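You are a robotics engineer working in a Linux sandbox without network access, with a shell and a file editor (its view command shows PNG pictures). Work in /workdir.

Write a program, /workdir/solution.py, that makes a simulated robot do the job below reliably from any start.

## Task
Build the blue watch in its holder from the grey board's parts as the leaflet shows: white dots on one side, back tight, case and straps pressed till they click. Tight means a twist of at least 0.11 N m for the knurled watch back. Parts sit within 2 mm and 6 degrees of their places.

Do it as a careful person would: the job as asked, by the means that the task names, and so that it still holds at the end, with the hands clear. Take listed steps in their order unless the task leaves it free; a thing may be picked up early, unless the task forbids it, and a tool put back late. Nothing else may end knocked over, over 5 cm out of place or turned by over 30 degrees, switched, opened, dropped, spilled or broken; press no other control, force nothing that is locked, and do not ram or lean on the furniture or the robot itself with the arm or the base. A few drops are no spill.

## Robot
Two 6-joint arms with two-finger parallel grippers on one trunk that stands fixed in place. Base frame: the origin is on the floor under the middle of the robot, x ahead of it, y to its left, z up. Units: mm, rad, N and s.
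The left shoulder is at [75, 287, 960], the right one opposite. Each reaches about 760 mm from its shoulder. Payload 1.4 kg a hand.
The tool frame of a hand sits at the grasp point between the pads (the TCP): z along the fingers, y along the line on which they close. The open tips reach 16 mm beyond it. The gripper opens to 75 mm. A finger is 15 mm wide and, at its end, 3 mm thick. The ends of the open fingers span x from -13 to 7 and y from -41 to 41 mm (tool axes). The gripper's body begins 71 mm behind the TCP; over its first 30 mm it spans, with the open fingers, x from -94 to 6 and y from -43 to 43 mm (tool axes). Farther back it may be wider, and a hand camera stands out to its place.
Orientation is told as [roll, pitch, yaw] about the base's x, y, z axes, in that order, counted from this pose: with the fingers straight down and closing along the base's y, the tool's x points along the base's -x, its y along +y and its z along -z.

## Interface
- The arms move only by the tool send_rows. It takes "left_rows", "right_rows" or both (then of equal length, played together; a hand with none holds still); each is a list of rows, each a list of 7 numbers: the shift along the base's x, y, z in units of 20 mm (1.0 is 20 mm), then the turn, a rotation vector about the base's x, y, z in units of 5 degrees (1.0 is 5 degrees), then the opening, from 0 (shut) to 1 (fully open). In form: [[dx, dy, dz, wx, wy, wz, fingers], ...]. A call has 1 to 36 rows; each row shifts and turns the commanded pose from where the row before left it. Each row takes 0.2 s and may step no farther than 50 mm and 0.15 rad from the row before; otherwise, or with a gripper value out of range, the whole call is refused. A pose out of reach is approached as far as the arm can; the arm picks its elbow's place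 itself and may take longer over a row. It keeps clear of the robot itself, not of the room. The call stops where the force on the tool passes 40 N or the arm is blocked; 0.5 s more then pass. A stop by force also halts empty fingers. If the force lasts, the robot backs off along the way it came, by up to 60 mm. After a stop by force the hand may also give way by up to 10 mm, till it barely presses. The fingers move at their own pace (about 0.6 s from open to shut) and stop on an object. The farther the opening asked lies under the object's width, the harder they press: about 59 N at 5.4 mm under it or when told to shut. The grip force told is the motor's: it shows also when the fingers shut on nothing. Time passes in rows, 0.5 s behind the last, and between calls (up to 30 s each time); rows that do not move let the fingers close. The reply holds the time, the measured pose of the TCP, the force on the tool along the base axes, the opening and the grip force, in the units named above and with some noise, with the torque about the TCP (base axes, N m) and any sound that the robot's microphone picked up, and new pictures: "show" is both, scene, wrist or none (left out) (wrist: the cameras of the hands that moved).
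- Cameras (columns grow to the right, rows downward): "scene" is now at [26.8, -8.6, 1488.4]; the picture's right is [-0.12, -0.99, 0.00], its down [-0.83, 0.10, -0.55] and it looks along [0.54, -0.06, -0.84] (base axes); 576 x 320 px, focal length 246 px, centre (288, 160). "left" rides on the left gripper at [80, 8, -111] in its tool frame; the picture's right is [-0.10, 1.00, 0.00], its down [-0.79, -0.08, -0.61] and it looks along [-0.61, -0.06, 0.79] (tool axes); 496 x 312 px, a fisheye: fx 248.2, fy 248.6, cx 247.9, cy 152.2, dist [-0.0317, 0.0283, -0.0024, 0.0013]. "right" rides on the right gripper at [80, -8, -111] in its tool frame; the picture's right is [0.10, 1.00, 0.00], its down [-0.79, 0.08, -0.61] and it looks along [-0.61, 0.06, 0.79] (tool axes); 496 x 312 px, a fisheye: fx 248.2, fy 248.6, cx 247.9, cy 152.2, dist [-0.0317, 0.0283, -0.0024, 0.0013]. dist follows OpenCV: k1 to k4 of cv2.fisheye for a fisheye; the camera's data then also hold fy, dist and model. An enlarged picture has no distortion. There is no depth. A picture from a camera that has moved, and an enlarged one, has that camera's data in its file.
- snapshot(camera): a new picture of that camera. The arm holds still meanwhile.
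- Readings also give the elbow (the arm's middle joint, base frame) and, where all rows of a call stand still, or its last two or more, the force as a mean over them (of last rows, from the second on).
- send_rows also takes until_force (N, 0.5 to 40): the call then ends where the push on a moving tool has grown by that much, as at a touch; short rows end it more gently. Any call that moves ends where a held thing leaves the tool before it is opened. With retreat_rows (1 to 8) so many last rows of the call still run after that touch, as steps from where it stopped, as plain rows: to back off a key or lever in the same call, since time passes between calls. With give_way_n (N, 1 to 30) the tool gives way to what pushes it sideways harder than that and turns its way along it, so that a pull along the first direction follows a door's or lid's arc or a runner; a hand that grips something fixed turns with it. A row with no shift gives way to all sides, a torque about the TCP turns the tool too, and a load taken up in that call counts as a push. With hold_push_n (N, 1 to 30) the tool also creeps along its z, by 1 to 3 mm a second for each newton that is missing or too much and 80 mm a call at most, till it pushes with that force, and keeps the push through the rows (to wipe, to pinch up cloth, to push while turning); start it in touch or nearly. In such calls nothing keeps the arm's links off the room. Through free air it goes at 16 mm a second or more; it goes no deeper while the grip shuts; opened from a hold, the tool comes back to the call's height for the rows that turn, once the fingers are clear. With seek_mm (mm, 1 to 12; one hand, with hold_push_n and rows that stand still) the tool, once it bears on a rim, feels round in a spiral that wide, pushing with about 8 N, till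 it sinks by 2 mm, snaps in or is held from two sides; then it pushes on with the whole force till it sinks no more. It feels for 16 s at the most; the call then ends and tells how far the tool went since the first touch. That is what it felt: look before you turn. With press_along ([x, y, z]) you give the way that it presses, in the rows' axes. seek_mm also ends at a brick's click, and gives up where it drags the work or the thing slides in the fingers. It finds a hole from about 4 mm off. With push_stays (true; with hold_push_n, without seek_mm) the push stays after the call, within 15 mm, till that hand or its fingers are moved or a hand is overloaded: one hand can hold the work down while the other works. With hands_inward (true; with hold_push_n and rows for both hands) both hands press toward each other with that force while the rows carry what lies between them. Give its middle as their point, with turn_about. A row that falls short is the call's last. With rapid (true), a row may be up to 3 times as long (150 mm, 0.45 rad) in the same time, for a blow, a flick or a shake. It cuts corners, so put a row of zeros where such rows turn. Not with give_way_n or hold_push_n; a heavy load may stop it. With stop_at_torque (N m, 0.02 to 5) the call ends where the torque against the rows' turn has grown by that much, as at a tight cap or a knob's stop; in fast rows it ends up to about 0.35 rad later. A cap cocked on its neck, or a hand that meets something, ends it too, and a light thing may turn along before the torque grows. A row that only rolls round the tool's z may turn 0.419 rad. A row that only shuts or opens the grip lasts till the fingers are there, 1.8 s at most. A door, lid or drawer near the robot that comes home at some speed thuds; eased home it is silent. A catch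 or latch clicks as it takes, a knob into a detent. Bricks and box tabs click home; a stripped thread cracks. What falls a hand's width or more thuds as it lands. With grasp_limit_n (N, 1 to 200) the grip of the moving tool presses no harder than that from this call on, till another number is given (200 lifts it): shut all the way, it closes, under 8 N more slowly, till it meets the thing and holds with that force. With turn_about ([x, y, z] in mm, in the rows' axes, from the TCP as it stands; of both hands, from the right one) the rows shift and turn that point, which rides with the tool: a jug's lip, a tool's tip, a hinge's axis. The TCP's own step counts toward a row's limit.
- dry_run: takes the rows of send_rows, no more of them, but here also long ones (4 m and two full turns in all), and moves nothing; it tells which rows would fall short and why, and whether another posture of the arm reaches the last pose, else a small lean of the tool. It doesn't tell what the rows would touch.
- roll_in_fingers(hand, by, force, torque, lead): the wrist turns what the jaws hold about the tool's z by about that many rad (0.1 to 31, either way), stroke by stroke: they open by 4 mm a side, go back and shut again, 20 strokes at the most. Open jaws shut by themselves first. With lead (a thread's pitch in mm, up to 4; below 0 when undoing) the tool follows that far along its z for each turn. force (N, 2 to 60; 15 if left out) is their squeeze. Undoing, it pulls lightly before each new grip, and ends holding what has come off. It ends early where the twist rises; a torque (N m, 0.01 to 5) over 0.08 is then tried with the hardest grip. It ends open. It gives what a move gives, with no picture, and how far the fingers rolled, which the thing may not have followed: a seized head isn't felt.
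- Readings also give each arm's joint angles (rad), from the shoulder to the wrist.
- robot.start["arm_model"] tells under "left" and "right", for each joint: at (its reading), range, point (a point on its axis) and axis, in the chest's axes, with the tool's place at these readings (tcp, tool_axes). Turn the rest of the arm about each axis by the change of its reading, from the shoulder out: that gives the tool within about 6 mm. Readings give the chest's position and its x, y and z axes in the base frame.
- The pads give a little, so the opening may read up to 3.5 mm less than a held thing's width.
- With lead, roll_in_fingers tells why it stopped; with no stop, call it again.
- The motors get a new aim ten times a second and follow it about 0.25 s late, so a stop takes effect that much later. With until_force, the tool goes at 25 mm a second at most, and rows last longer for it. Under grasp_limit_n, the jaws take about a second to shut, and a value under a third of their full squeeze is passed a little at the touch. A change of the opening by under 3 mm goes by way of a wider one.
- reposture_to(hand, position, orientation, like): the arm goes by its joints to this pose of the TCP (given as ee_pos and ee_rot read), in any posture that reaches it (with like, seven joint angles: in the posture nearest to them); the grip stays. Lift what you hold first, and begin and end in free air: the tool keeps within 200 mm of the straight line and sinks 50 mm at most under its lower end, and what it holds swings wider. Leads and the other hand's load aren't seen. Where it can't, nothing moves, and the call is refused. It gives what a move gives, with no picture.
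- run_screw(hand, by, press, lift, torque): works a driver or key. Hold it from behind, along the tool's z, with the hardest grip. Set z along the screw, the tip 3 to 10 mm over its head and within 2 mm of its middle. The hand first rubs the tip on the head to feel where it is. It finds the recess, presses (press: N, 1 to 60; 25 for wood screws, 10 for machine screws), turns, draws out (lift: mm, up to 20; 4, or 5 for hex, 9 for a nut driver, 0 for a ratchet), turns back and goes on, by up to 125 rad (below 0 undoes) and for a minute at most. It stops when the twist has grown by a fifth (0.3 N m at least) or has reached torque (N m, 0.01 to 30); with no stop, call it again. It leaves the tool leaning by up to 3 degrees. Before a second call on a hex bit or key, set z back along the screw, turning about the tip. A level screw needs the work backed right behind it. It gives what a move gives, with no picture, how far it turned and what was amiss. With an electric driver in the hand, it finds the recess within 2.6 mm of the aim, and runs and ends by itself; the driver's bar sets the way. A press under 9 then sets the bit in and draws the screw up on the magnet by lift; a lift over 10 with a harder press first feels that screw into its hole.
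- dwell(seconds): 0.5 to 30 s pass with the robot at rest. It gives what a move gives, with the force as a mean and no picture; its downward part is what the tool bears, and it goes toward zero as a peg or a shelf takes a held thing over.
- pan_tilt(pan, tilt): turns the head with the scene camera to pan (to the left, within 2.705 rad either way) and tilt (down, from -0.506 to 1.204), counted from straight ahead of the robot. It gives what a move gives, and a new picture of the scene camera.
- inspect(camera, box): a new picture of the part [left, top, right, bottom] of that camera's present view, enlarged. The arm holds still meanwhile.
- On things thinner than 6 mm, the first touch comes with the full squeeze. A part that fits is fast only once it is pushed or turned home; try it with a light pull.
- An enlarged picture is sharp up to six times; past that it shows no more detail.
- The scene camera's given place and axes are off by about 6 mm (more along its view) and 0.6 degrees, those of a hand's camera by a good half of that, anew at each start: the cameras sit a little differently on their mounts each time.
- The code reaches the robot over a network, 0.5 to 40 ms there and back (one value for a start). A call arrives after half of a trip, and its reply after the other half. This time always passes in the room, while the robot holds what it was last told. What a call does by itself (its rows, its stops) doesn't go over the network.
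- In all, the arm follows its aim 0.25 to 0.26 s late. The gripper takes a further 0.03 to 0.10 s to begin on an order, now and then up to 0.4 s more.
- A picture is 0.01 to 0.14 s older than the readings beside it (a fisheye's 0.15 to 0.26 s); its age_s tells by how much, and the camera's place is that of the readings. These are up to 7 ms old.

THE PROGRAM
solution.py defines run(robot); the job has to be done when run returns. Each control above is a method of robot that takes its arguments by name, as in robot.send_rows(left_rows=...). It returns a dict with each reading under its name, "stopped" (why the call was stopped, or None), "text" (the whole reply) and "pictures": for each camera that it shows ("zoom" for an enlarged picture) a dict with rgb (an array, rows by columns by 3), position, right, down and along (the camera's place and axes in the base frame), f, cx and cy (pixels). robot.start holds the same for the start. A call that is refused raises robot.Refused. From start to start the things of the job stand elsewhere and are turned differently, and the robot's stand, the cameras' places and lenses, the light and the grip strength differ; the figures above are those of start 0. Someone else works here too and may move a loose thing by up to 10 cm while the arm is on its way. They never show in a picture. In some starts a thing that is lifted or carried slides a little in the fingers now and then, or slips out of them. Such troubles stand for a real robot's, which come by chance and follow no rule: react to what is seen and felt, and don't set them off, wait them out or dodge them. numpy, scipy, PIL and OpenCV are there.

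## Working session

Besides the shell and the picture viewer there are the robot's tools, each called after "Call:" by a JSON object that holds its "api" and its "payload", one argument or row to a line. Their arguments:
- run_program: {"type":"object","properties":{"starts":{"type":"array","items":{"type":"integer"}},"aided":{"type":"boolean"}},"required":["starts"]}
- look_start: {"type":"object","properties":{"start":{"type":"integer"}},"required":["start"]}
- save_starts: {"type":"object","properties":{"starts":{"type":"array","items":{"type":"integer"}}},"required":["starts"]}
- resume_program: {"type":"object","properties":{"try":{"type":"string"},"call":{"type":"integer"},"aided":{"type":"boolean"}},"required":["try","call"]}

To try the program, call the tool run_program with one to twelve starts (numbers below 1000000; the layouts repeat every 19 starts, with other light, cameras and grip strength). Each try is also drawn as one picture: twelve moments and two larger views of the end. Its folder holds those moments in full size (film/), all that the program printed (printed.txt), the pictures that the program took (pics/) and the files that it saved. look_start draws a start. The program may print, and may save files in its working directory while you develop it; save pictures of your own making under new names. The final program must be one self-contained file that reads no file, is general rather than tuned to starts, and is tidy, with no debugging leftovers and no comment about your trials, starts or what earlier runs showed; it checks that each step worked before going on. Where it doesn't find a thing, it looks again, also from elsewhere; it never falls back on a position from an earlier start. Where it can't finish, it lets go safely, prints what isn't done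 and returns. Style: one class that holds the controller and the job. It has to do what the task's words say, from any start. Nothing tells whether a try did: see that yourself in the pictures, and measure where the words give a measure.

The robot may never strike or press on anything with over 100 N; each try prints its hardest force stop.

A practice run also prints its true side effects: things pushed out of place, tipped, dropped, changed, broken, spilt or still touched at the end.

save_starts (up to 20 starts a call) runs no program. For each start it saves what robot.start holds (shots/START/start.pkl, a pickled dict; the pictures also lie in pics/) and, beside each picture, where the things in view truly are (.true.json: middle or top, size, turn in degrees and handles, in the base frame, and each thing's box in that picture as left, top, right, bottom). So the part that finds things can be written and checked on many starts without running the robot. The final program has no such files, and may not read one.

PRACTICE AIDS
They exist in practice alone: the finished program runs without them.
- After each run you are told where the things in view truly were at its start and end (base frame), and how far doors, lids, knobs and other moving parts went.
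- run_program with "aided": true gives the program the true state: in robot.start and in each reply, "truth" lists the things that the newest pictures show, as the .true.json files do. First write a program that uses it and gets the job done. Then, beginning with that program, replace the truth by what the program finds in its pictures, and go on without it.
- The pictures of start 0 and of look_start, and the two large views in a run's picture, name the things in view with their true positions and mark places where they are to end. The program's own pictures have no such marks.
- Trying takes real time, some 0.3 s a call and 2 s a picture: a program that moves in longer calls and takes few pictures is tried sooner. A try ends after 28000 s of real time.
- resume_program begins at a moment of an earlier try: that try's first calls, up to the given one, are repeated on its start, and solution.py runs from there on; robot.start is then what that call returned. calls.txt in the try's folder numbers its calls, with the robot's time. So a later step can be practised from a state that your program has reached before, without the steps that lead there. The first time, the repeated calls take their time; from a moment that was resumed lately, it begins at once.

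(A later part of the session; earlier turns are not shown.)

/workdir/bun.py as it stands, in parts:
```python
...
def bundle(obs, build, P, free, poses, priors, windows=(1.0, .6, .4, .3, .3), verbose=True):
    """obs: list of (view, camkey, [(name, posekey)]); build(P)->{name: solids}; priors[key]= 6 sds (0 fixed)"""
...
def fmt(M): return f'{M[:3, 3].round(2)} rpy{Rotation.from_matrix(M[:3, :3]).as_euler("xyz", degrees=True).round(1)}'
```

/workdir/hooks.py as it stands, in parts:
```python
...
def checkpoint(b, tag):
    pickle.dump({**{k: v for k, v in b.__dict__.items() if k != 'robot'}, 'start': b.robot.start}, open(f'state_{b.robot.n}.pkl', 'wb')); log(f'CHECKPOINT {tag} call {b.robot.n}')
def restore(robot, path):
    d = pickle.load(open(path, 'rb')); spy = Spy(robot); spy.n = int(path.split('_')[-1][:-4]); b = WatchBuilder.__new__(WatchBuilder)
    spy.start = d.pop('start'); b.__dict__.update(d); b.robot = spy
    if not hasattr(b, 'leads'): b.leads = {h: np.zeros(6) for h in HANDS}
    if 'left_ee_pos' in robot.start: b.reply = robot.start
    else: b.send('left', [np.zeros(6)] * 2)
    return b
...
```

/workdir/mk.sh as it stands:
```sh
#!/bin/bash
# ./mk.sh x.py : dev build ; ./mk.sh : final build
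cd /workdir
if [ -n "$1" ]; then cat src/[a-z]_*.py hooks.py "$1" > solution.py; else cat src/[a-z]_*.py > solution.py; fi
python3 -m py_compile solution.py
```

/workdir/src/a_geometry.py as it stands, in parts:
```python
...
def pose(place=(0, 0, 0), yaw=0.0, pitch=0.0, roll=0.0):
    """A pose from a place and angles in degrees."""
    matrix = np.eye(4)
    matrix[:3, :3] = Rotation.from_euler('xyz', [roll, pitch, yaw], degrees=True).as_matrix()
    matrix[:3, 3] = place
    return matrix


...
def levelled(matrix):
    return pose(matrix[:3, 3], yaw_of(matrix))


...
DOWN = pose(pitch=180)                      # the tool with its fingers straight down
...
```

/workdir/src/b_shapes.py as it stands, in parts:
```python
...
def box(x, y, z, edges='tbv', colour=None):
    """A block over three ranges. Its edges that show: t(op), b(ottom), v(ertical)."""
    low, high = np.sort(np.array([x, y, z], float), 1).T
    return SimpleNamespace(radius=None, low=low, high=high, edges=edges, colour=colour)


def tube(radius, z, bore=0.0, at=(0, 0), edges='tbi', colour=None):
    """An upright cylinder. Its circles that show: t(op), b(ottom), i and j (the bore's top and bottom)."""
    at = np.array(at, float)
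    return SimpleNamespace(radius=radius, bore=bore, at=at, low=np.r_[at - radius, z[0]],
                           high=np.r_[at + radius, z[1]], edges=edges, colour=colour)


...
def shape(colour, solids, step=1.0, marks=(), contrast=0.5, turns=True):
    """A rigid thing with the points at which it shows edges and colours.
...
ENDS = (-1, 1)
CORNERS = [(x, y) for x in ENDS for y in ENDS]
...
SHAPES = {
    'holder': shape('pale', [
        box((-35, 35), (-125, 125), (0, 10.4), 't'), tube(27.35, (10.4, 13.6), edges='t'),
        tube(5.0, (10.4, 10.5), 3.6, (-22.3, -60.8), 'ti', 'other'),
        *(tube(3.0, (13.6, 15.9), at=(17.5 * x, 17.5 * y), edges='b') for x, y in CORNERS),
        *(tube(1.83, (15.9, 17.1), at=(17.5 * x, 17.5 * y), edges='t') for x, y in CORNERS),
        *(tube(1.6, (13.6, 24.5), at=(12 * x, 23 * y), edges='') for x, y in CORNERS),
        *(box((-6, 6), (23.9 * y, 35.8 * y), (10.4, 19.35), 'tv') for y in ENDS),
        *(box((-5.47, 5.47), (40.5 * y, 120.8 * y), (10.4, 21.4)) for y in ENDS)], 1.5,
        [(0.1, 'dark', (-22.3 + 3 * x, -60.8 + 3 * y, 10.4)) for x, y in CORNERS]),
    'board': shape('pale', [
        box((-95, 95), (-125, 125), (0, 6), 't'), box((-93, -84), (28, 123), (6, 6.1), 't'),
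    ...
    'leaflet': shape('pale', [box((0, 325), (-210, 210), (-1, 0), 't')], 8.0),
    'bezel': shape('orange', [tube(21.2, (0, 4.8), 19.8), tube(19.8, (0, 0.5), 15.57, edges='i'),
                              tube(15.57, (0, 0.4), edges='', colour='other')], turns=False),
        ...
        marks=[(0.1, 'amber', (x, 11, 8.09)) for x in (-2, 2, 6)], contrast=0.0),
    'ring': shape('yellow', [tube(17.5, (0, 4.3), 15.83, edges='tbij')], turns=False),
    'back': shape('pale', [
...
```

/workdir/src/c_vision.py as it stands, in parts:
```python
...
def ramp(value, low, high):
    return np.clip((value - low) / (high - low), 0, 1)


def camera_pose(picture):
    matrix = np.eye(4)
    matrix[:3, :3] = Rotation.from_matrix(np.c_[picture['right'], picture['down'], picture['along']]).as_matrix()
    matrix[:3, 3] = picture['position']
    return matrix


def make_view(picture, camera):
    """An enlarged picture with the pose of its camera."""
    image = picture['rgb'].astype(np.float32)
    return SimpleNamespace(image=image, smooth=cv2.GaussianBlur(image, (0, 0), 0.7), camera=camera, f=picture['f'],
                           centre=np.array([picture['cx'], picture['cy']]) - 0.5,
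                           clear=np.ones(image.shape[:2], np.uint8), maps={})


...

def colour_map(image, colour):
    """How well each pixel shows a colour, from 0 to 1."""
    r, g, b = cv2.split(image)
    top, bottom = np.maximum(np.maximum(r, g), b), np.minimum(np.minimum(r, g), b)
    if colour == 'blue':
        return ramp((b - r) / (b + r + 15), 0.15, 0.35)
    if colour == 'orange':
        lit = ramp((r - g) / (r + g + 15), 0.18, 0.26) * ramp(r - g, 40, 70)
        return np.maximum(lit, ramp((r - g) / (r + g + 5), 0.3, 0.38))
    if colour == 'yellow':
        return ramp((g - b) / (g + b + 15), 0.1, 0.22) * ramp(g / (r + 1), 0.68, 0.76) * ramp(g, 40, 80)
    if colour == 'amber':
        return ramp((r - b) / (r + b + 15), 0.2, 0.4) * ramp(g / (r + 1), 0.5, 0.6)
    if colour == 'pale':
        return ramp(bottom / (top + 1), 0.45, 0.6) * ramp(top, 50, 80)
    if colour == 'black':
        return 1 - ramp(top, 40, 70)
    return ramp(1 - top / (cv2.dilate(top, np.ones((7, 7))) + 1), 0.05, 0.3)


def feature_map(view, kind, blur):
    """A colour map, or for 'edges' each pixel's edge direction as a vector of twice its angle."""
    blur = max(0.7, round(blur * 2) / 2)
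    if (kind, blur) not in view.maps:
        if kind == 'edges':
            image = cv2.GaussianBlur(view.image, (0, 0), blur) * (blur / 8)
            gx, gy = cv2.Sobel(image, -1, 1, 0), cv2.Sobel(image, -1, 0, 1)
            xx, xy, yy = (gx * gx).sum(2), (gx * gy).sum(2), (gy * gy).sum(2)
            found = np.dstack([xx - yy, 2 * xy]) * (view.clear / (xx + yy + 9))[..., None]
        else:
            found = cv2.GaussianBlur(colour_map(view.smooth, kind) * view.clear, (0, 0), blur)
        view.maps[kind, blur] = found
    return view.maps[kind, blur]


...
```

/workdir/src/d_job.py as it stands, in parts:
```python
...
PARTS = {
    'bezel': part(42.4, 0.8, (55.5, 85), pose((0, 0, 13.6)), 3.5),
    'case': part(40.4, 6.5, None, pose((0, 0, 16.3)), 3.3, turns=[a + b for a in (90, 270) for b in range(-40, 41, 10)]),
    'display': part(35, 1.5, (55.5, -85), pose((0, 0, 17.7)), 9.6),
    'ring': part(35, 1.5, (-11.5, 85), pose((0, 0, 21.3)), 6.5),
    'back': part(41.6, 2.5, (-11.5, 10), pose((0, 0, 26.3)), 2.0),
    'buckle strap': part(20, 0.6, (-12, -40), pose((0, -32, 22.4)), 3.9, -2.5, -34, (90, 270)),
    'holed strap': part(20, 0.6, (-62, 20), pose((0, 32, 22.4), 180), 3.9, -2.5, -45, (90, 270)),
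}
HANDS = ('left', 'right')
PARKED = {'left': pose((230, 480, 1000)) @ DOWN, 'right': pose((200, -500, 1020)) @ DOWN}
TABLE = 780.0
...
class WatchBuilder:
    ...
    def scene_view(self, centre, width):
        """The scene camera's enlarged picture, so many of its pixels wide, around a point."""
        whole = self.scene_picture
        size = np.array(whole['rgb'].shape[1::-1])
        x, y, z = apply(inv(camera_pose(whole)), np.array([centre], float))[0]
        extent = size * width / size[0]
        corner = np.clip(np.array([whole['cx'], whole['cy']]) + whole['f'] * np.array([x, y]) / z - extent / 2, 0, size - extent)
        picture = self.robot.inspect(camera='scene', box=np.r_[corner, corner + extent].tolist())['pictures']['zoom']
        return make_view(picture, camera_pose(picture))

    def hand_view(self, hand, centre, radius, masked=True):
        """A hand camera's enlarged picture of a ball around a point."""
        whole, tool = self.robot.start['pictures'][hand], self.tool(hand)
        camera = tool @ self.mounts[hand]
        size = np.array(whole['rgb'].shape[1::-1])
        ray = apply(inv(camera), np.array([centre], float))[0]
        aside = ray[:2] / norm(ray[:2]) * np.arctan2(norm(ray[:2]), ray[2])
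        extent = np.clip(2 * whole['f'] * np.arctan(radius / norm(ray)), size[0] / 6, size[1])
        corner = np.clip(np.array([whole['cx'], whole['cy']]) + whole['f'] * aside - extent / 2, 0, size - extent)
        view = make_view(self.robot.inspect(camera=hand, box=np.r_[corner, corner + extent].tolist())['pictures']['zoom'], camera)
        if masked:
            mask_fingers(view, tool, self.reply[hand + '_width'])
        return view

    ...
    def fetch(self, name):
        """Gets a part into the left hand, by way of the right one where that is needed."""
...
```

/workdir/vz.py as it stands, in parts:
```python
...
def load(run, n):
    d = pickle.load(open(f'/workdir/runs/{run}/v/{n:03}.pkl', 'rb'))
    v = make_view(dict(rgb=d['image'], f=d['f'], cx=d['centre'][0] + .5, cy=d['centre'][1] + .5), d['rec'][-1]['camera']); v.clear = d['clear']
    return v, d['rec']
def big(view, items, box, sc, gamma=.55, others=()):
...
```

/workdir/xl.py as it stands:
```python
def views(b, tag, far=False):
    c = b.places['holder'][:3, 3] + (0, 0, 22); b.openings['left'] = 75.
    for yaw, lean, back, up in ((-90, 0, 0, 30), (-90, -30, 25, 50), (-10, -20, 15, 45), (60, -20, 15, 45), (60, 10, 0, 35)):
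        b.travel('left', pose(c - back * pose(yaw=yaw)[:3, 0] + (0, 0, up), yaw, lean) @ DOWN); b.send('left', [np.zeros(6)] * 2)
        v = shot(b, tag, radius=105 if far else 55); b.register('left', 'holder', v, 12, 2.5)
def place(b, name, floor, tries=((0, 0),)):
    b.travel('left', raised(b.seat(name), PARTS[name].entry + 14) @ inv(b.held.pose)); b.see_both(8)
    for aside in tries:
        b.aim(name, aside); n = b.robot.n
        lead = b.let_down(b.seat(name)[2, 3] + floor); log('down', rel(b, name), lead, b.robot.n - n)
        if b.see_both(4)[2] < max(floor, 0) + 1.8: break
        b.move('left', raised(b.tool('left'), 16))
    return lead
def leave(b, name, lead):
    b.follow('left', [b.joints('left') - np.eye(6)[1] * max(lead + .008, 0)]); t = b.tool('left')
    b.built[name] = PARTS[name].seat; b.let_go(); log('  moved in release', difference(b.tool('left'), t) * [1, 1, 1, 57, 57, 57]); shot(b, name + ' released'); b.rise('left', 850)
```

View /tmp/m.png

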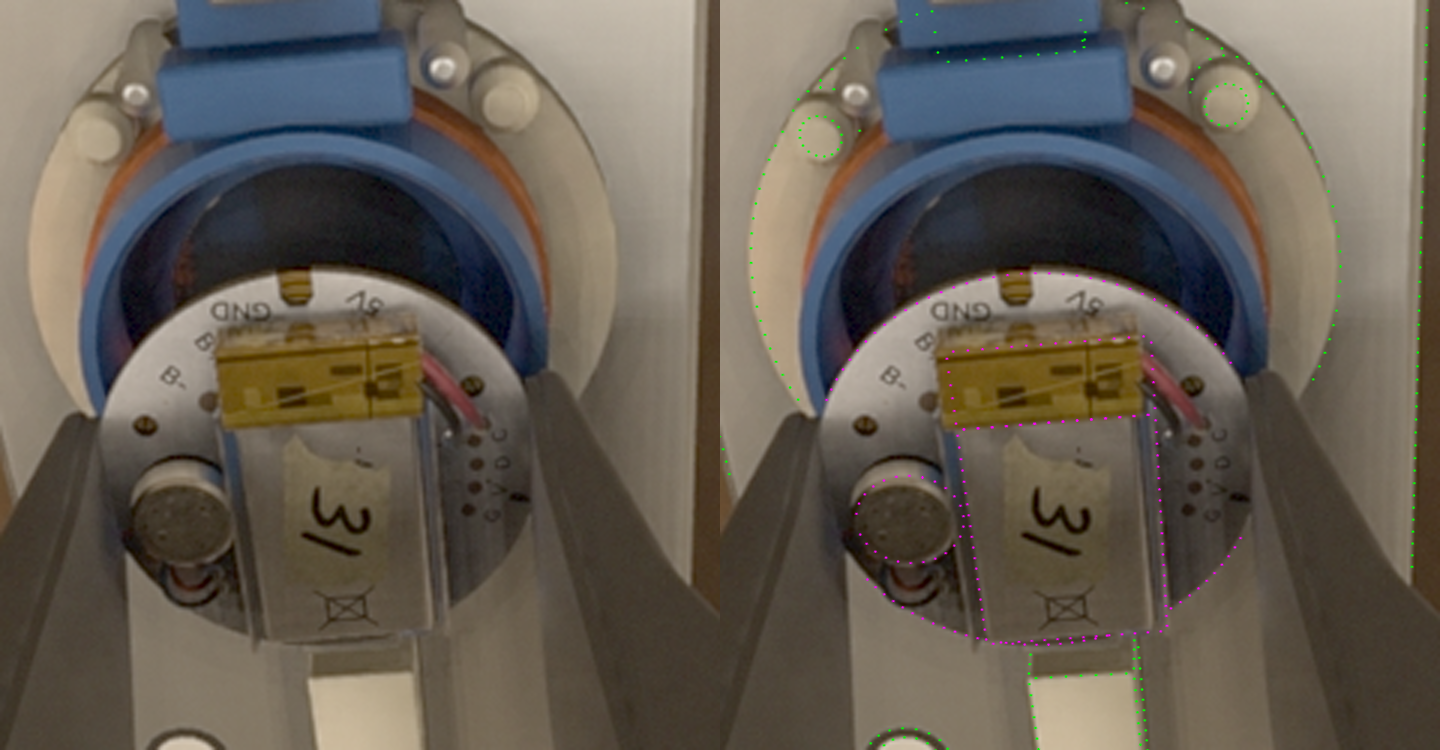

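View /tmp/m2.png

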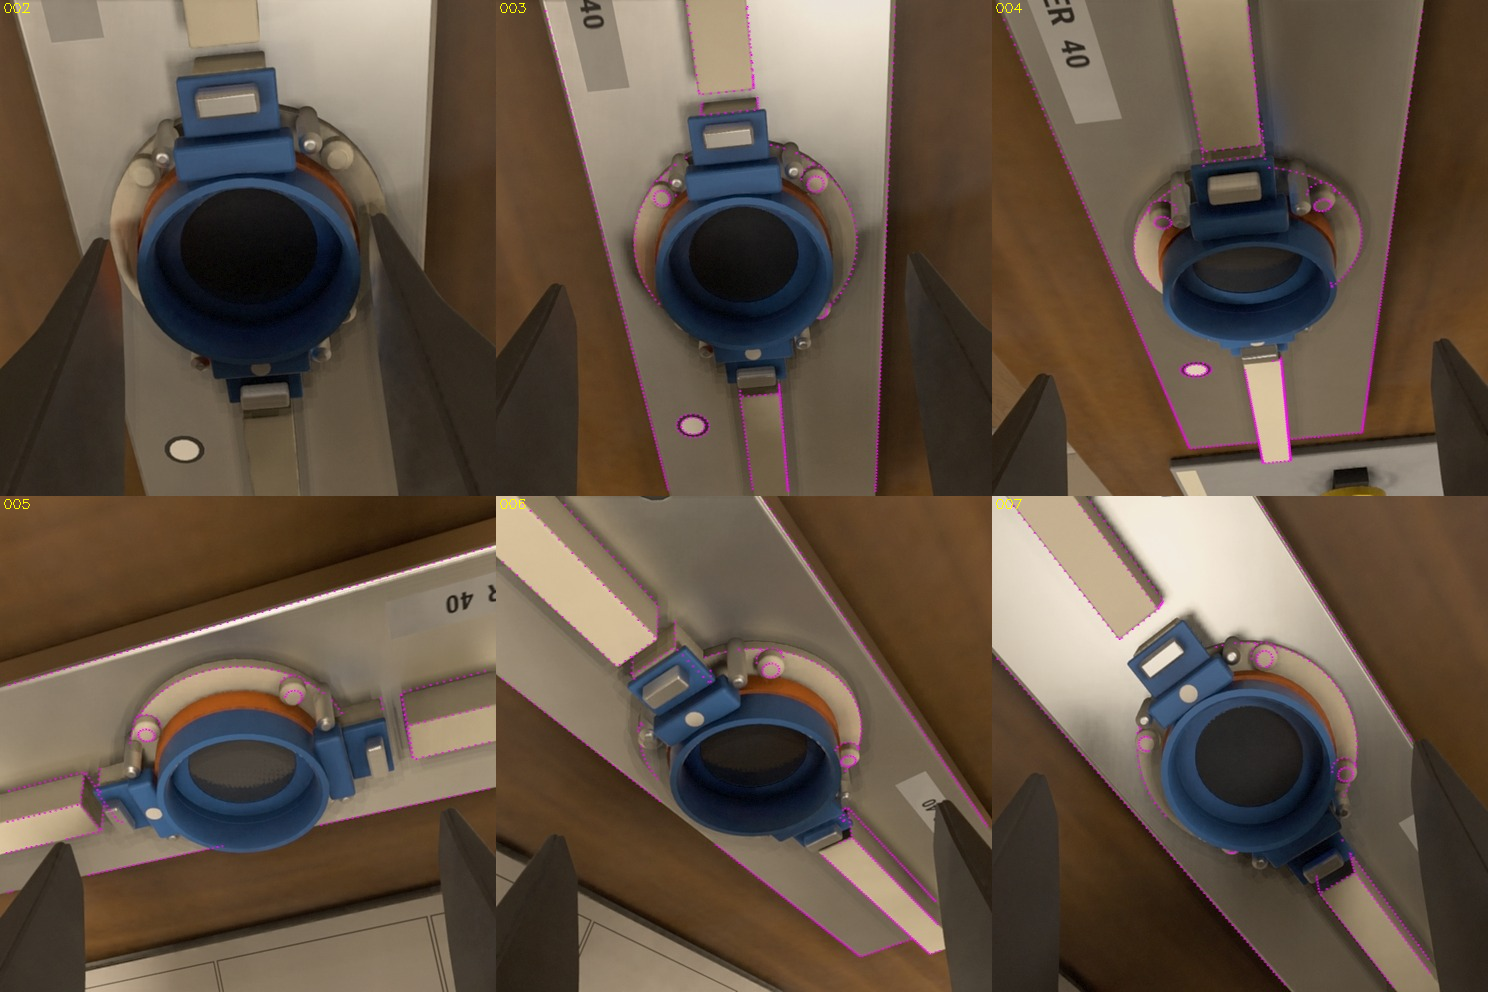

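```bash
cd /workdir && cat > models.py <<'EOF'
from bun import *
def holder(p):
    return [box((-35, 35), (-125, 125), (0, 10.4), ''), box((-p.hw, p.hw), (-125, 125), (9, 10.4), 't'), tube(p.nr, (10.4, p.nz), edges='t'),
        tube(5.0, (10.4, 10.5), p.hdr, (p.hdx, p.hdy), 'i'),
        *(tube(p.pr, (p.nz, 15.9), at=(p.pa * x, p.pa * y), edges='b') for x, y in CORNERS),
        *(tube(p.pt, (15.9, p.pz), at=(p.pa * x, p.pa * y), edges='t') for x, y in CORNERS),
        *(tube(1.6, (13.6, 24.5), at=(12 * x, 23 * y), edges='') for x, y in CORNERS),
        *(box((-p.bw, p.bw), (p.b0 * y, p.b1 * y), (10.4, p.bz), 'tv') for y in ENDS),
        *(box((-p.rw, p.rw), (p.r0 * y, p.r1 * y), (10.4, p.rz)) for y in ENDS)]
PH = dict(hw=35., nr=27.35, nz=13.6, hdr=3.6, hdx=-22.3, hdy=-60.8, pr=3., pa=17.5, pt=1.83, pz=17.1, bw=6., b0=23.9, b1=35.8, bz=19.35, rw=5.47, r0=40.5, r1=120.8, rz=21.4)
def case(p):
    return [tube(p.r, (p.h0, p.h), p.ri), tube(19.6, (0, p.h0), p.ri, edges=''), tube(p.ri, (0, p.f), p.g, edges='i'), tube(p.g, (0, p.f - .1), edges=''),
        tube(p.dr, (p.az, p.az + .02), at=(0, -p.dy), edges='t'),
        *(box((-p.aw, p.aw), (18.8 * y, p.a1 * y), (p.az0, p.az)) for y in ENDS),
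        *(box((-p.lw, p.lw), (p.a1 * y, p.l * y), (p.lz0, p.lz)) for y in ENDS),
        *(box((-p.tx, p.tx), ((p.ty - p.tw) * y, (p.ty + p.tw) * y), (p.lz, p.tz), 't') for y in ENDS)]
PC = dict(h=12., l=35.4, r=20.22, ri=18.55, f=1.4, g=13.1, h0=4.26, aw=9.9, a1=25.4, az0=5.03, az=9.73, lw=7.99, lz0=4.0, lz=5.9, ty=32.1, tx=4.7, tw=1.6, tz=10.4, dy=22.64, dr=2.03)
def bezel(p): return [tube(p.br, (p.bz0, 6), p.bri), tube(p.bri, (0, p.bf), p.bg, edges='i'), tube(p.bg, (0, p.bf - .1), edges='')]
PB = dict(br=21.2, bri=19.8, bz0=1.2, bf=1.7, bg=15.57)
EOF
cat > t1.py <<'EOF'
from models import *
P={**PH,**PC,**PB}
def build(P): p=SimpleNamespace(**P); return dict(holder=holder(p),case=case(p),bezel=bezel(p))
obs=[];poses={'H':np.eye(4),'C':pose((0,0,16.3)),'B':pose((0,0,13.6))};pri={'H':[0]*6,'B':[1,1,2,1,1,0]}
def add(run,n,items):
    v,rec=load(run,n); r=[r for r in rec if r['name']=='holder'][-1]; k=f'c{run[:3]}_{n}'; poses[k]=inv(r['where'])@r['camera']; obs.append((v,k,items)); return rec,r
for n in range(3,8): add('023_start2',n,[('holder','H'),('case','C'),('bezel','B')])
poses['B2']=pose((0,0,13.6)); pri['B2']=[1,1,2,1,1,0]
add('019_start2',7,[('holder','H'),('bezel','B2')])
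for n in (3,4,5):
    rec,r=add('019_start2',n,[('holder','H'),('bezel',f'b{n}')]); poses[f'b{n}']=poses[f'c019_{n}']@inv(rec[-1]['camera'])@rec[-1]['where']@pose((0,0,-1.2)); pri[f'b{n}']=[9,9,9,9,9,0]
for run,n,name in [('019_start2',n,'case') for n in (8,9,10,11)]+[('018_start2',n,'bezel') for n in (5,6)]:
    v,rec=load(run,n); k=f'{run[:3]}_{n}'; poses['c'+k]=v.camera; pri['c'+k]=[0]*6; poses['o'+k]=rec[-1]['where']@pose((0,0,-1.2*(name=='bezel'))); pri['o'+k]=[9,9,9,9,9,9*(name=='case')]; obs.append((v,'c'+k,[(name,'o'+k)]))
bundle(obs,build,P,[],poses,pri,windows=(1.5,1,.6))
T=bundle(obs,build,P,[k for k in P if k not in ('h','nr','r1')],poses,pri,windows=(1.0,.6,.4,.3,.3,.3))
for k in ('C','B','B2'): print(k,fmt(poses[k]))
ims=[big(v,[(T[a],poses[b]) for a,b in items],box,2.5) for (v,k,items),box in zip([obs[2],obs[3]],[(70,130,440,380),(100,120,400,370)])]
cv2.imwrite('/tmp/m.png', np.hstack(ims)[:, :, ::-1])
EOF
time python3 t1.py
```

```text
rms 0.25 inl 0.476 
rms 0.221 inl 0.505 hw=35.05(2) nz=13.61(5) hdr=3.60(5) hdx=-22.37(7) hdy=-60.98(11) pr=2.97(5) pa=17.42(3) pt=1.77(3) pz=17.23(7) bw=6.05(3) b0=23.77(7) b1=35.80(5) bz=19.40(6) rw=5.50(1) r0=40.46(4) rz=21.45(4) l=35.80(4) r=20.41(2) ri=18.79(2) f=1.34(5) g=13.25(2) h0=4.24(17) aw=10.04(3) a1=25.69(3) az0=5.29(16) az=9.65(5) lw=8.05(2) lz0=4.83(8) lz=6.04(5) ty=32.45(4) tx=4.66(5) tw=1.53(3) tz=10.56(5) dy=22.89(7) dr=2.03(5) br=21.27(4) bri=19.91(4) bz0=1.22(4) bf=1.69(3) bg=15.62(4)
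C [-0.42  0.35 15.37] rpy[ 0. -0.  0.]
B [-0.59  0.2  14.03] rpy[-0.7  1.5 -0. ]
B2 [-0.42 -0.18 12.63] rpy[-0.   0.3 -0. ]
real	0m48.015s
user	0m42.730s
sys	0m3.466s
```

View /tmp/m.png

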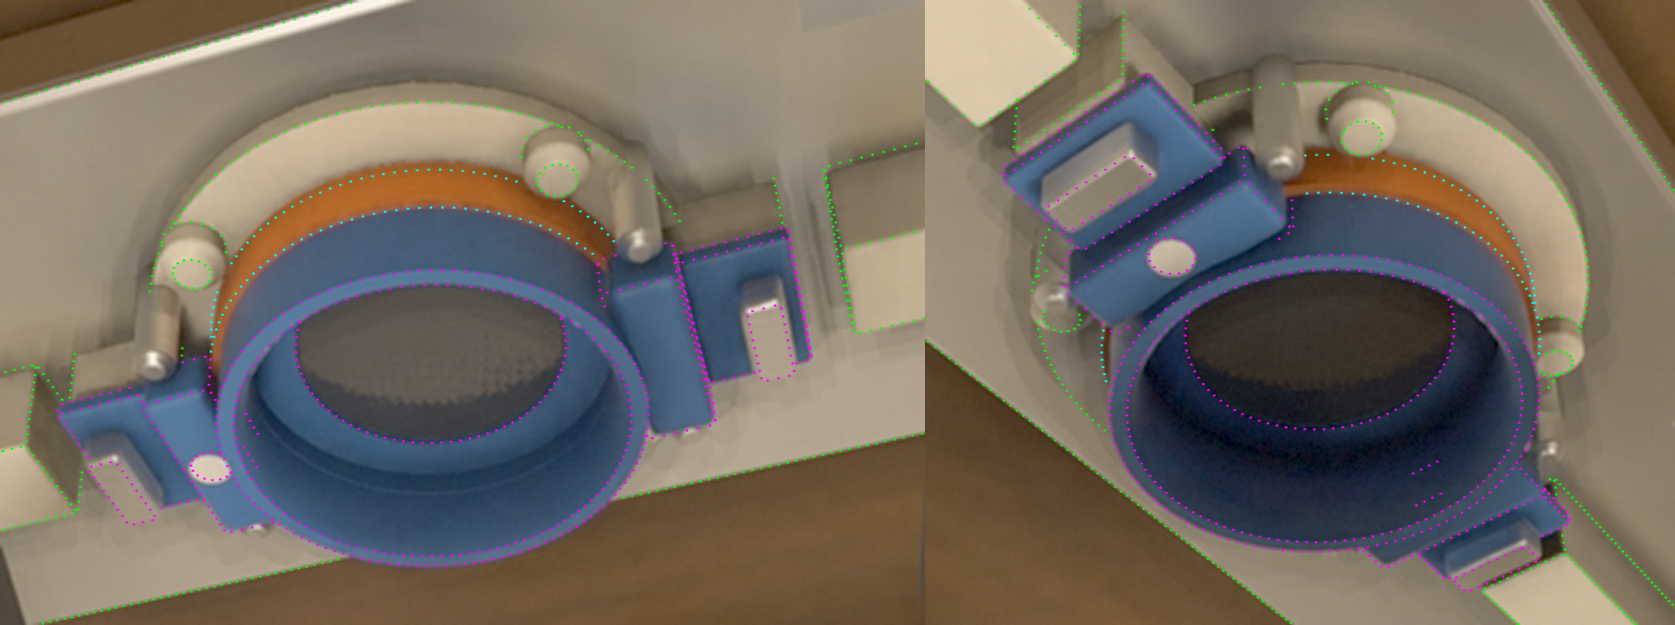

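```bash
cd /workdir && cat >> models.py <<'EOF'
PH.update(hw=35.05, hdx=-22.37, hdy=-60.98, pr=2.97, pa=17.42, pt=1.77, pz=17.23, bw=6.05, b0=23.77, bz=19.4, rw=5.5, r0=40.46, rz=21.45)
PC.update(l=35.8, r=20.41, ri=18.79, f=1.34, g=13.25, h0=4.24, aw=10.04, a1=25.69, az0=5.29, az=9.65, lw=8.05, lz0=4.5, lz=6.04, ty=32.45, tx=4.66, tw=1.53, tz=10.56, dy=22.89)
def display(p):
    return [tube(p.Dr, (p.Dz0, 3.6), edges='t'), tube(16, (0, 2.6), edges=''),
        box((p.x0, p.x1), (p.y0, p.y1), (3.6, p.zb), 't'), box((p.tx0, p.tx1), (p.y1, p.y2), (3.6, p.zb), 't'),
        tube(p.mr, (3.6, p.mz), at=(p.mx, p.my), edges='t'),
        tube(p.sr, (3.6, 3.62), at=(p.s1x, p.s1y), edges='t'), tube(p.sr, (3.6, 3.62), at=(p.s2x, p.s2y), edges='t')]
PD = dict(Dr=17.5, Dz0=2.6, x0=-5.49, x1=9.2, y0=-13.22, y1=7.53, zb=8.09, tx0=-6., tx1=9.2, y2=14.16, mr=4.15, mz=7.31, mx=-10.14, my=-.86, sr=1., s1x=-13.7, s1y=6.3, s2x=13.7, s2y=6.3)
EOF
cat > t1.py <<'EOF'
from models import *
P={**PD}
def build(P): p=SimpleNamespace(**P); return dict(display=display(p))
obs=[];poses={};pri={}
for run,n,name in [('023_start2',n,'display') for n in (8,9,10,11,12)]:
    v,rec=load(run,n); k=f'{run[:3]}_{n}'; poses['c'+k]=rec[-1]['camera']; pri['c'+k]=[0]*6; poses['o'+k]=levelled(rec[-1]['where']); pri['o'+k]=[9,9,9,.3,.3,9]; obs.append((v,'c'+k,[(name,'o'+k)]))
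T=bundle(obs,build,P,[k for k in P if k not in ('Dr','Dz0')],poses,pri,windows=(1.0,.8,.6,.4,.3,.3))
for v,k,it in obs: print(fmt(poses[it[0][1]]))
ims=[big(v,[(T[a],poses[b]) for a,b in items],box,3.2,.7) for (v,k,items),box in zip([obs[1],obs[3]],[(130,130,370,370),(130,130,370,370)])]
cv2.imwrite('/tmp/m.png', np.hstack(ims)[:, :, ::-1])
EOF
time python3 t1.py
```

```text
rms 0.258 inl 0.506 x0=-5.42(4) x1=9.22(5) y0=-13.28(13) y1=7.27(10) zb=7.91(19) tx0=-6.40(7) tx1=8.53(7) y2=13.49(10) mr=4.12(3) mz=7.40(31) mx=-10.74(6) my=-1.05(18) sr=0.93(3) s1x=-13.01(5) s1y=5.62(6) s2x=13.66(9) s2y=5.48(9)
[ 515.43 -201.25  801.5 ] rpy[-0.2 -0.1 -0.4]
[ 515.35 -201.55  800.69] rpy[-0.5 -0.1 -0.2]
[329.15  32.76 782.39] rpy[  0.1   0.1 104.2]
[329.09  32.63 781.51] rpy[  0.2   0.2 103.9]
[412.08 157.86 823.1 ] rpy[-0.1  0.   0.6]
real	0m3.389s
user	0m2.636s
sys	0m0.361s
```

View /tmp/m.png

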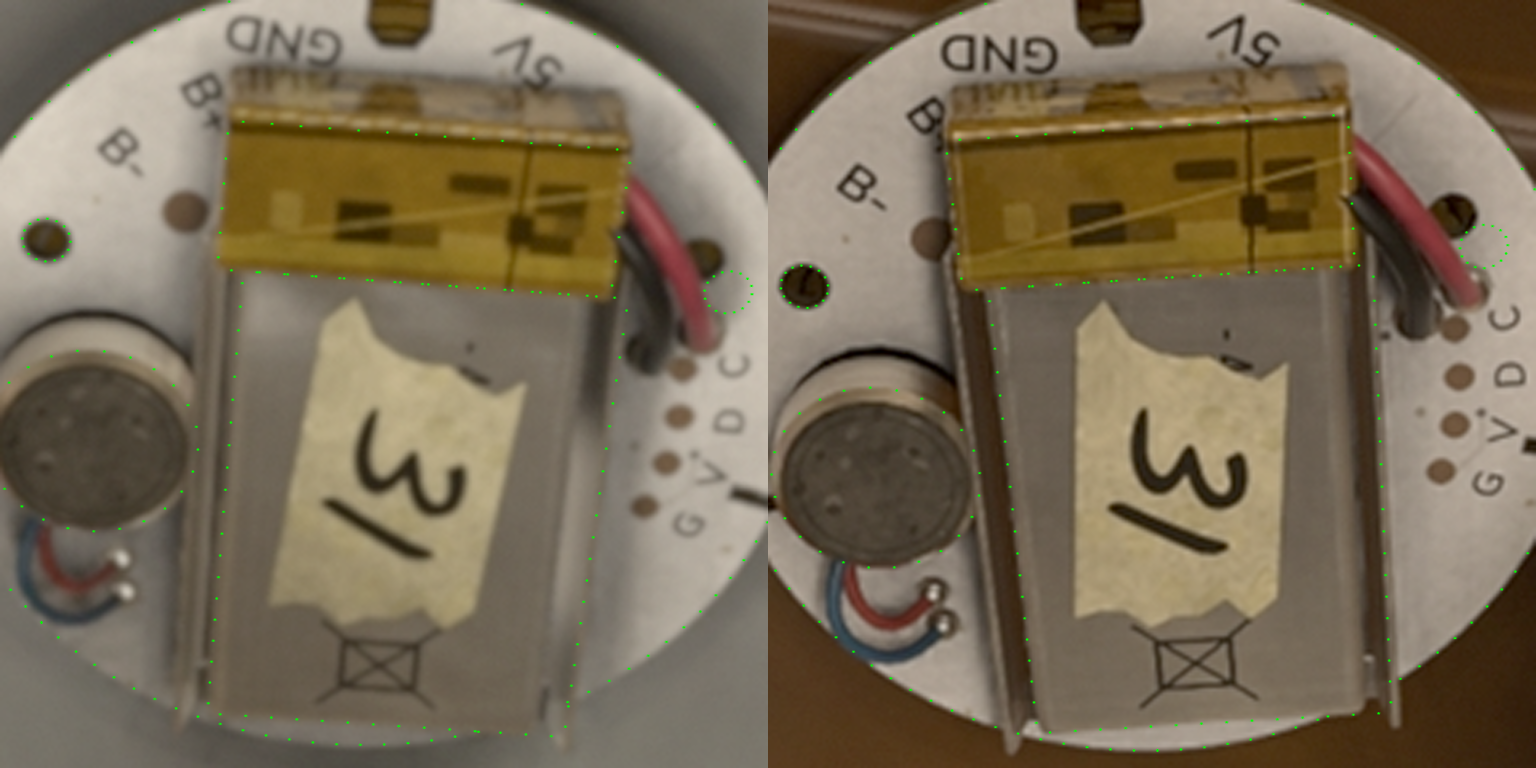

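```bash
cd /workdir && python3 - <<'EOF'
s=open('models.py').read()
s=s.replace("tube(p.sr, (3.6, 3.62), at=(p.s2x, p.s2y), edges='t')]","tube(p.sr, (3.6, 3.62), at=(p.s2x, p.s2y), edges='t'), *(tube(p.qr, (3.6, 3.62), at=(p.qx, p.qy - p.qd * k), edges='t') for k in range(4))]")
s+="PD.update(x0=-5.42, x1=7.65, y0=-13.28, y1=7.27, zb=7.91, tx0=-6.4, tx1=8.53, y2=14.0, mr=3.75, mz=7.4, mx=-10.74, my=-1.45, sr=.93, s1x=-13.0, s1y=5.62, s2x=-7.7, s2y=7.2, qr=.55, qx=12.1, qy=2.3, qd=2.2)\n"
open('models.py','w').write(s)
EOF
sed -i 's/(130,130,370,370),(130,130,370,370)/(100,100,400,400),(100,100,400,400)/; s/box,3.2/box,2.4/' t1.py; python3 t1.py
```

```text
rms 0.263 inl 0.498 x0=-5.42(4) x1=7.97(5) y0=-13.29(13) y1=7.26(10) zb=7.89(19) tx0=-6.40(7) tx1=8.52(7) y2=13.47(9) mr=3.82(3) mz=7.32(33) mx=-10.78(5) my=-1.41(19) sr=0.91(2) s1x=-13.02(5) s1y=5.59(6) s2x=-7.69(6) s2y=7.27(6) qr=0.53(2) qx=12.45(4) qy=1.89(6) qd=2.17(3)
[ 515.43 -201.25  801.49] rpy[-0.2 -0.1 -0.3]
[ 515.36 -201.59  800.63] rpy[-0.5 -0.2 -0.3]
[329.16  32.76 782.38] rpy[  0.1   0.1 104. ]
[329.07  32.64 781.54] rpy[  0.2   0.2 104. ]
[412.03 157.81 823.01] rpy[-0.1  0.1  0.4]
```

View /tmp/m.png

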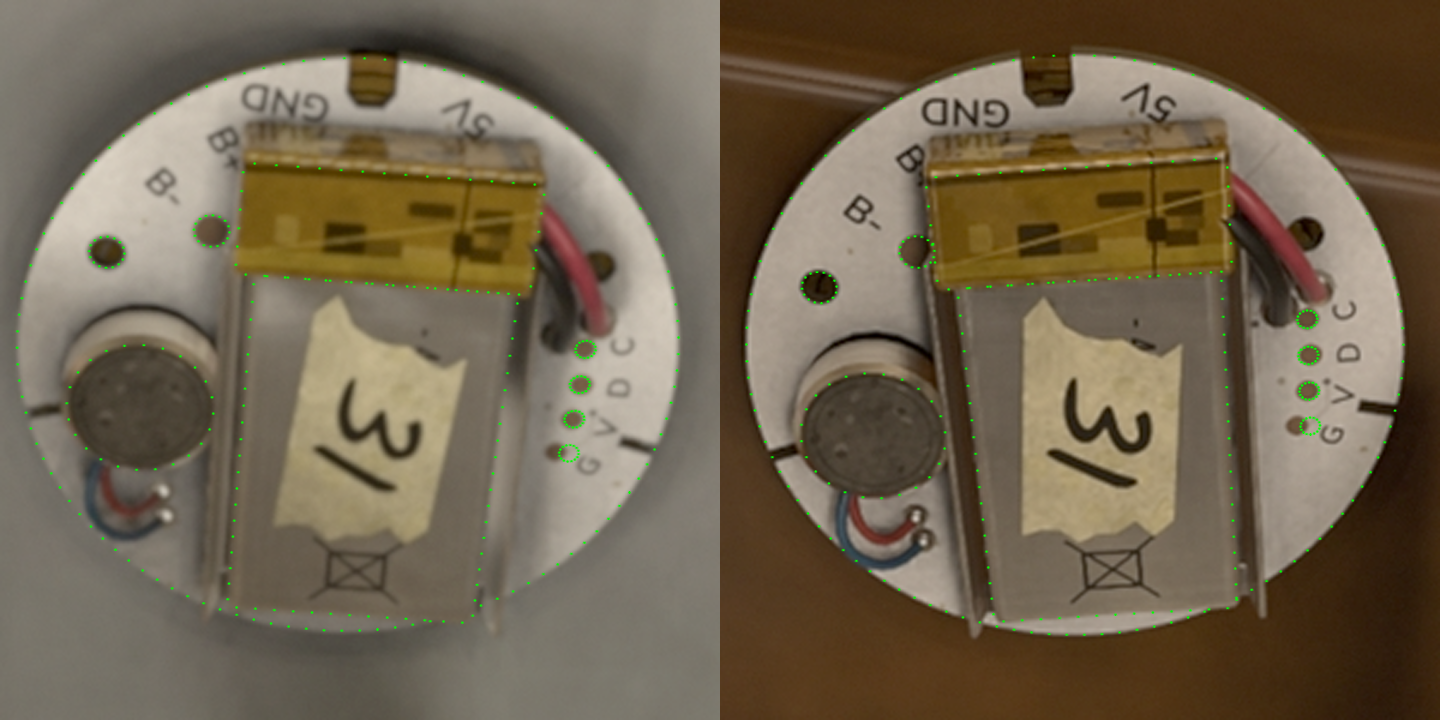

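```bash
cd /workdir && python3 - <<'EOF'
p='src/b_shapes.py'; s=open(p).read()
a=s.index("    'holder': shape("); b=s.index("    'board': shape(")
s=s[:a]+'''    'holder': shape('pale', [
        box((-35.05, 35.05), (-125, 125), (0, 10.4), 't'), tube(27.35, (10.4, 13.6), edges='t'),
        tube(5.0, (10.4, 10.5), 3.6, (-22.37, -60.95), 'ti', 'other'),
        *(tube(2.97, (13.6, 15.9), at=(17.42 * x, 17.42 * y), edges='b') for x, y in CORNERS),
        *(tube(1.77, (15.9, 17.2), at=(17.42 * x, 17.42 * y), edges='t') for x, y in CORNERS),
        *(tube(1.6, (13.6, 24.5), at=(12 * x, 23 * y), edges='') for x, y in CORNERS),
        *(box((-6.05, 6.05), (23.8 * y, 35.8 * y), (10.4, 19.4), 'tv') for y in ENDS),
        *(box((-5.5, 5.5), (40.46 * y, 120.8 * y), (10.4, 21.45)) for y in ENDS)], 1.5,
        [(0.1, 'dark', (-22.3 + 3 * x, -60.9 + 3 * y, 10.4)) for x, y in CORNERS]),
'''+s[b:]
a=s.index("    'bezel': shape("); b=s.index("    'ring': shape(")
s=s[:a]+'''    'bezel': shape('orange', [tube(21.27, (0.2, 5), 19.91), tube(19.91, (0, 0.7), 15.62, edges='i'),
                              tube(15.62, (0, 0.6), edges='', colour='other')], turns=False),
    'case': shape('blue', [
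        tube(20.41, (4.24, 12), 18.79), tube(19.6, (0, 4.24), 18.79, edges=''),
        tube(18.79, (0, 1.34), 13.25, edges='i'), tube(13.25, (0, 1.24), edges='', colour='other'),
        tube(2.03, (9.65, 9.67), at=(0, -22.89), edges='t', colour='other'),
        *(box((-10.04, 10.04), (19.5 * y, 25.69 * y), (5.29, 9.65)) for y in ENDS),
        *(box((-8.05, 8.05), (25.69 * y, 35.8 * y), (4.5, 6.04)) for y in ENDS),
        *(box((-4.66, 4.66), (30.92 * y, 33.98 * y), (6.04, 10.56), 't', 'other') for y in ENDS)],
        marks=[(0.15, 'pale', (0, -22.89, 9.7)), (-0.15, 'pale', (0, 22.89, 9.7))]),
    'display': shape('pale', [
        tube(17.5, (2.6, 3.6), edges='t'), tube(16, (0, 2.6), edges=''),
        box((-5.42, 7.9), (-13.29, 7.26), (3.6, 7.9), 't'), box((-6.4, 8.52), (7.26, 13.5), (3.6, 7.9), 't', 'other'),
        tube(3.82, (3.6, 7.32), at=(-10.78, -1.41), edges='t', colour='other'),
        *(tube(0.91, (3.6, 3.62), at=pad, edges='t', colour='other') for pad in ((-13.02, 5.59), (-7.69, 7.27)))],
        marks=[(0.1, 'amber', (x, 10.5, 7.9)) for x in (-3, 1, 5)], contrast=0.0),
'''+s[b:]
open(p,'w').write(s)
p='src/c_vision.py'; s=open(p).read()
s=s.replace('''def make_view(picture, camera):
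    """An enlarged picture with the pose of its camera."""''','''def make_view(picture, camera, gloom):
    """An enlarged picture with the pose of its camera. Gloom is the brightness under which colours fade."""''')
s=s.replace("clear=np.ones(image.shape[:2], np.uint8), maps={})","clear=np.ones(image.shape[:2], np.uint8), gloom=gloom, maps={})")
a=s.index("def colour_map"); b=s.index("def feature_map")
s=s[:a]+'''def colour_map(image, colour, gloom):
    """How well each pixel shows a colour, from 0 to 1."""
    r, g, b = cv2.split(image)
    top, bottom = np.maximum(np.maximum(r, g), b), np.minimum(np.minimum(r, g), b)
    if colour == 'blue':
        return ramp((b - r) / (b + r + gloom), 0.15, 0.35)
    if colour == 'orange':
        lit = ramp((r - g) / (r + g + 15), 0.18, 0.26) * ramp(r - g, 40, 70)
        return np.maximum(lit, ramp((r - g) / (r + g + gloom), 0.3, 0.38))
    if colour == 'yellow':
        return ramp((g - b) / (g + b + gloom), 0.1, 0.22) * ramp(g / (r + 1), 0.68, 0.76) * ramp(g / gloom, 2.7, 5.3)
    if colour == 'amber':
        return ramp((r - b) / (r + b + gloom), 0.2, 0.4) * ramp(g / (r + 1), 0.5, 0.6)
    if colour == 'pale':
        return ramp(bottom / (top + 1), 0.45, 0.6) * ramp(top / gloom, 3.3, 5.3)
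    if colour == 'black':
        return 1 - ramp(top, 40, 70)
    return ramp(1 - top / (cv2.dilate(top, np.ones((7, 7))) + 1), 0.05, 0.3)


'''+s[b:]
s=s.replace("colour_map(view.smooth, kind)","colour_map(view.smooth, kind, view.gloom)").replace("(xx + yy + 9)","(xx + yy + 0.6 * view.gloom)")
open(p,'w').write(s)
p='src/d_job.py'; s=open(p).read()
s=s.replace("return make_view(picture, camera_pose(picture))","return make_view(picture, camera_pose(picture), 15)")
s=s.replace("""        view = make_view(self.robot.inspect(camera=hand, box=np.r_[corner, corner + extent].tolist())['pictures']['zoom'], camera)
""","""        picture = self.robot.inspect(camera=hand, box=np.r_[corner, corner + extent].tolist())['pictures']['zoom']
        view = make_view(picture, camera, 5)
""")
s=s.replace("PARKED = {'left': pose((230, 480, 1000)) @ DOWN, 'right': pose((200, -500, 1020)) @ DOWN}","PARKED = {'left': pose((260, 500, 980), 0, -10) @ DOWN, 'right': pose((220, -530, 980), -40, -10) @ DOWN}")
s=s.replace("pose((0, 0, 16.3)), 3.3,","pose((0, 0, 15.37)), 3.3,").replace("pose((0, 0, 17.7)), 9.6)","pose((0, 0, 16.7)), 9.6)").replace("pose((0, 0, 21.3)), 6.5)","pose((0, 0, 20.3)), 6.0)").replace("pose((0, 0, 26.3)), 2.0)","pose((0, 0, 25.4)), 2.0)")
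s=s.replace("pose((0, -32, 22.4)), 3.9","pose((0, -32.45, 21.45)), 4.5").replace("pose((0, 32, 22.4), 180), 3.9","pose((0, 32.45, 21.45), 180), 4.5")
open(p,'w').write(s)
p='vz.py'; s=open(p).read()
s=s.replace("d['rec'][-1]['camera']);","d['rec'][-1]['camera'], 5 if d['image'].shape[0] == 496 else 15);")
open(p,'w').write(s)
EOF
cat > x4.py <<'EOF'
exec(open('/workdir/xl.py').read())
def run(robot):
    b = restore(robot, '/workdir/runs/023_start2/state_332.pkl'); b.built['case'] = PARTS['case'].seat
    for name, floor in (('display', 9.8), ('ring', 6.2)):
        if not b.held: b.fetch(name); checkpoint(b, name + ' held')
        leave(b, name, place(b, name, floor)); views(b, name)
    b.fetch('back'); checkpoint(b, 'back held')
EOF
./mk.sh x4.py
```

```text
(no output)
```

Call:
{"api": "resume_program", "payload": {
  "try": "023_start2",
  "call": 332
}}

```text
start 2: the program crashed; ended at 674 s after 213 calls; force stops 0; side effects: wa ring is still touched; picture: runs/024_start2/film.png
truly, at the start (base frame, mm): orange bezel middle [510.0, -40.0, 797.0], turned -90.0 degrees; round display board middle [510.0, -210.0, 798.0], turned -90.0 degrees; yellow retaining ring middle [443.0, -40.0, 797.0], turned -90.0 degrees; blue watch case middle [477.0, -375.0, 786.0], turned -160.0 degrees; knurled watch back middle [443.0, -115.0, 798.0], turned -90.0 degrees; buckle strap middle [443.0, -199.0, 797.0], turned -90.0 degrees; holed strap middle [393.0, -152.0, 797.0], turned 90.0 degrees; watch holder middle [410.0, 160.0, 793.0], turned -90.0 degrees; watch kit board middle [455.0, -125.0, 787.0], turned -90.0 degrees; watch leaflet middle [596.0, 244.0, 913.0], turned -87.0 degrees
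truly, at the end (base frame, mm): orange bezel middle [410.0, 160.0, 798.0], turned -140.0 degrees; round display board middle [410.0, 160.0, 802.0], turned -91.0 degrees; yellow retaining ring middle [404.0, 152.0, 822.0], turned -88.0 degrees; blue watch case middle [410.0, 160.0, 803.0], turned -90.0 degrees; knurled watch back middle [443.0, -115.0, 798.0], turned -90.0 degrees; buckle strap middle [443.0, -199.0, 797.0], turned -90.0 degrees; holed strap middle [393.0, -152.0, 797.0], turned 90.0 degrees; watch holder middle [410.0, 160.0, 793.0], turned -90.0 degrees; watch leaflet middle [596.0, 243.0, 913.0], turned -87.0 degrees; watch kit board middle [455.0, -125.0, 787.0], turned -90.0 degrees; antistatic brush middle [669.0, -75.0, 786.0], turned 0.0 degrees; circuit board middle [640.0, -150.0, 790.0], turned -90.0 degrees; open watch head middle [640.0, -150.0, 789.0], turned -90.0 degrees; circuit board middle [827.0, 185.0, 795.0], turned -90.0 degrees; circuit board middle [635.0, -205.0, 790.0], turned -55.0 degrees; open watch head middle [635.0, -205.0, 789.0], turned -90.0 degrees
truly, parts that move: bottom gift box lid turns from 0 (shut) to 150 (open) degrees: -0 at the start, -0 to -0 on the way, -0 at the end
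Traceback (most recent call last):
  File "solution.py", line 1027, in run
    leave(b, name, place(b, name, floor)); views(b, name)
                   ~~~~~^^^^^^^^^^^^^^^^
  File "<string>", line 7, in place
  File "solution.py", line 990, in g
    r = f(self, *a, **k)
  File "solution.py", line 931, in see_both
    self.see_held(view)
    ~~~~~~~~~~~~~^^^^^^
  File "solution.py", line 790, in see_held
    raise RuntimeError(f'the {self.held.name} does not sit in the fingers as it should')
RuntimeError: the ring does not sit in the fingers as it should
```

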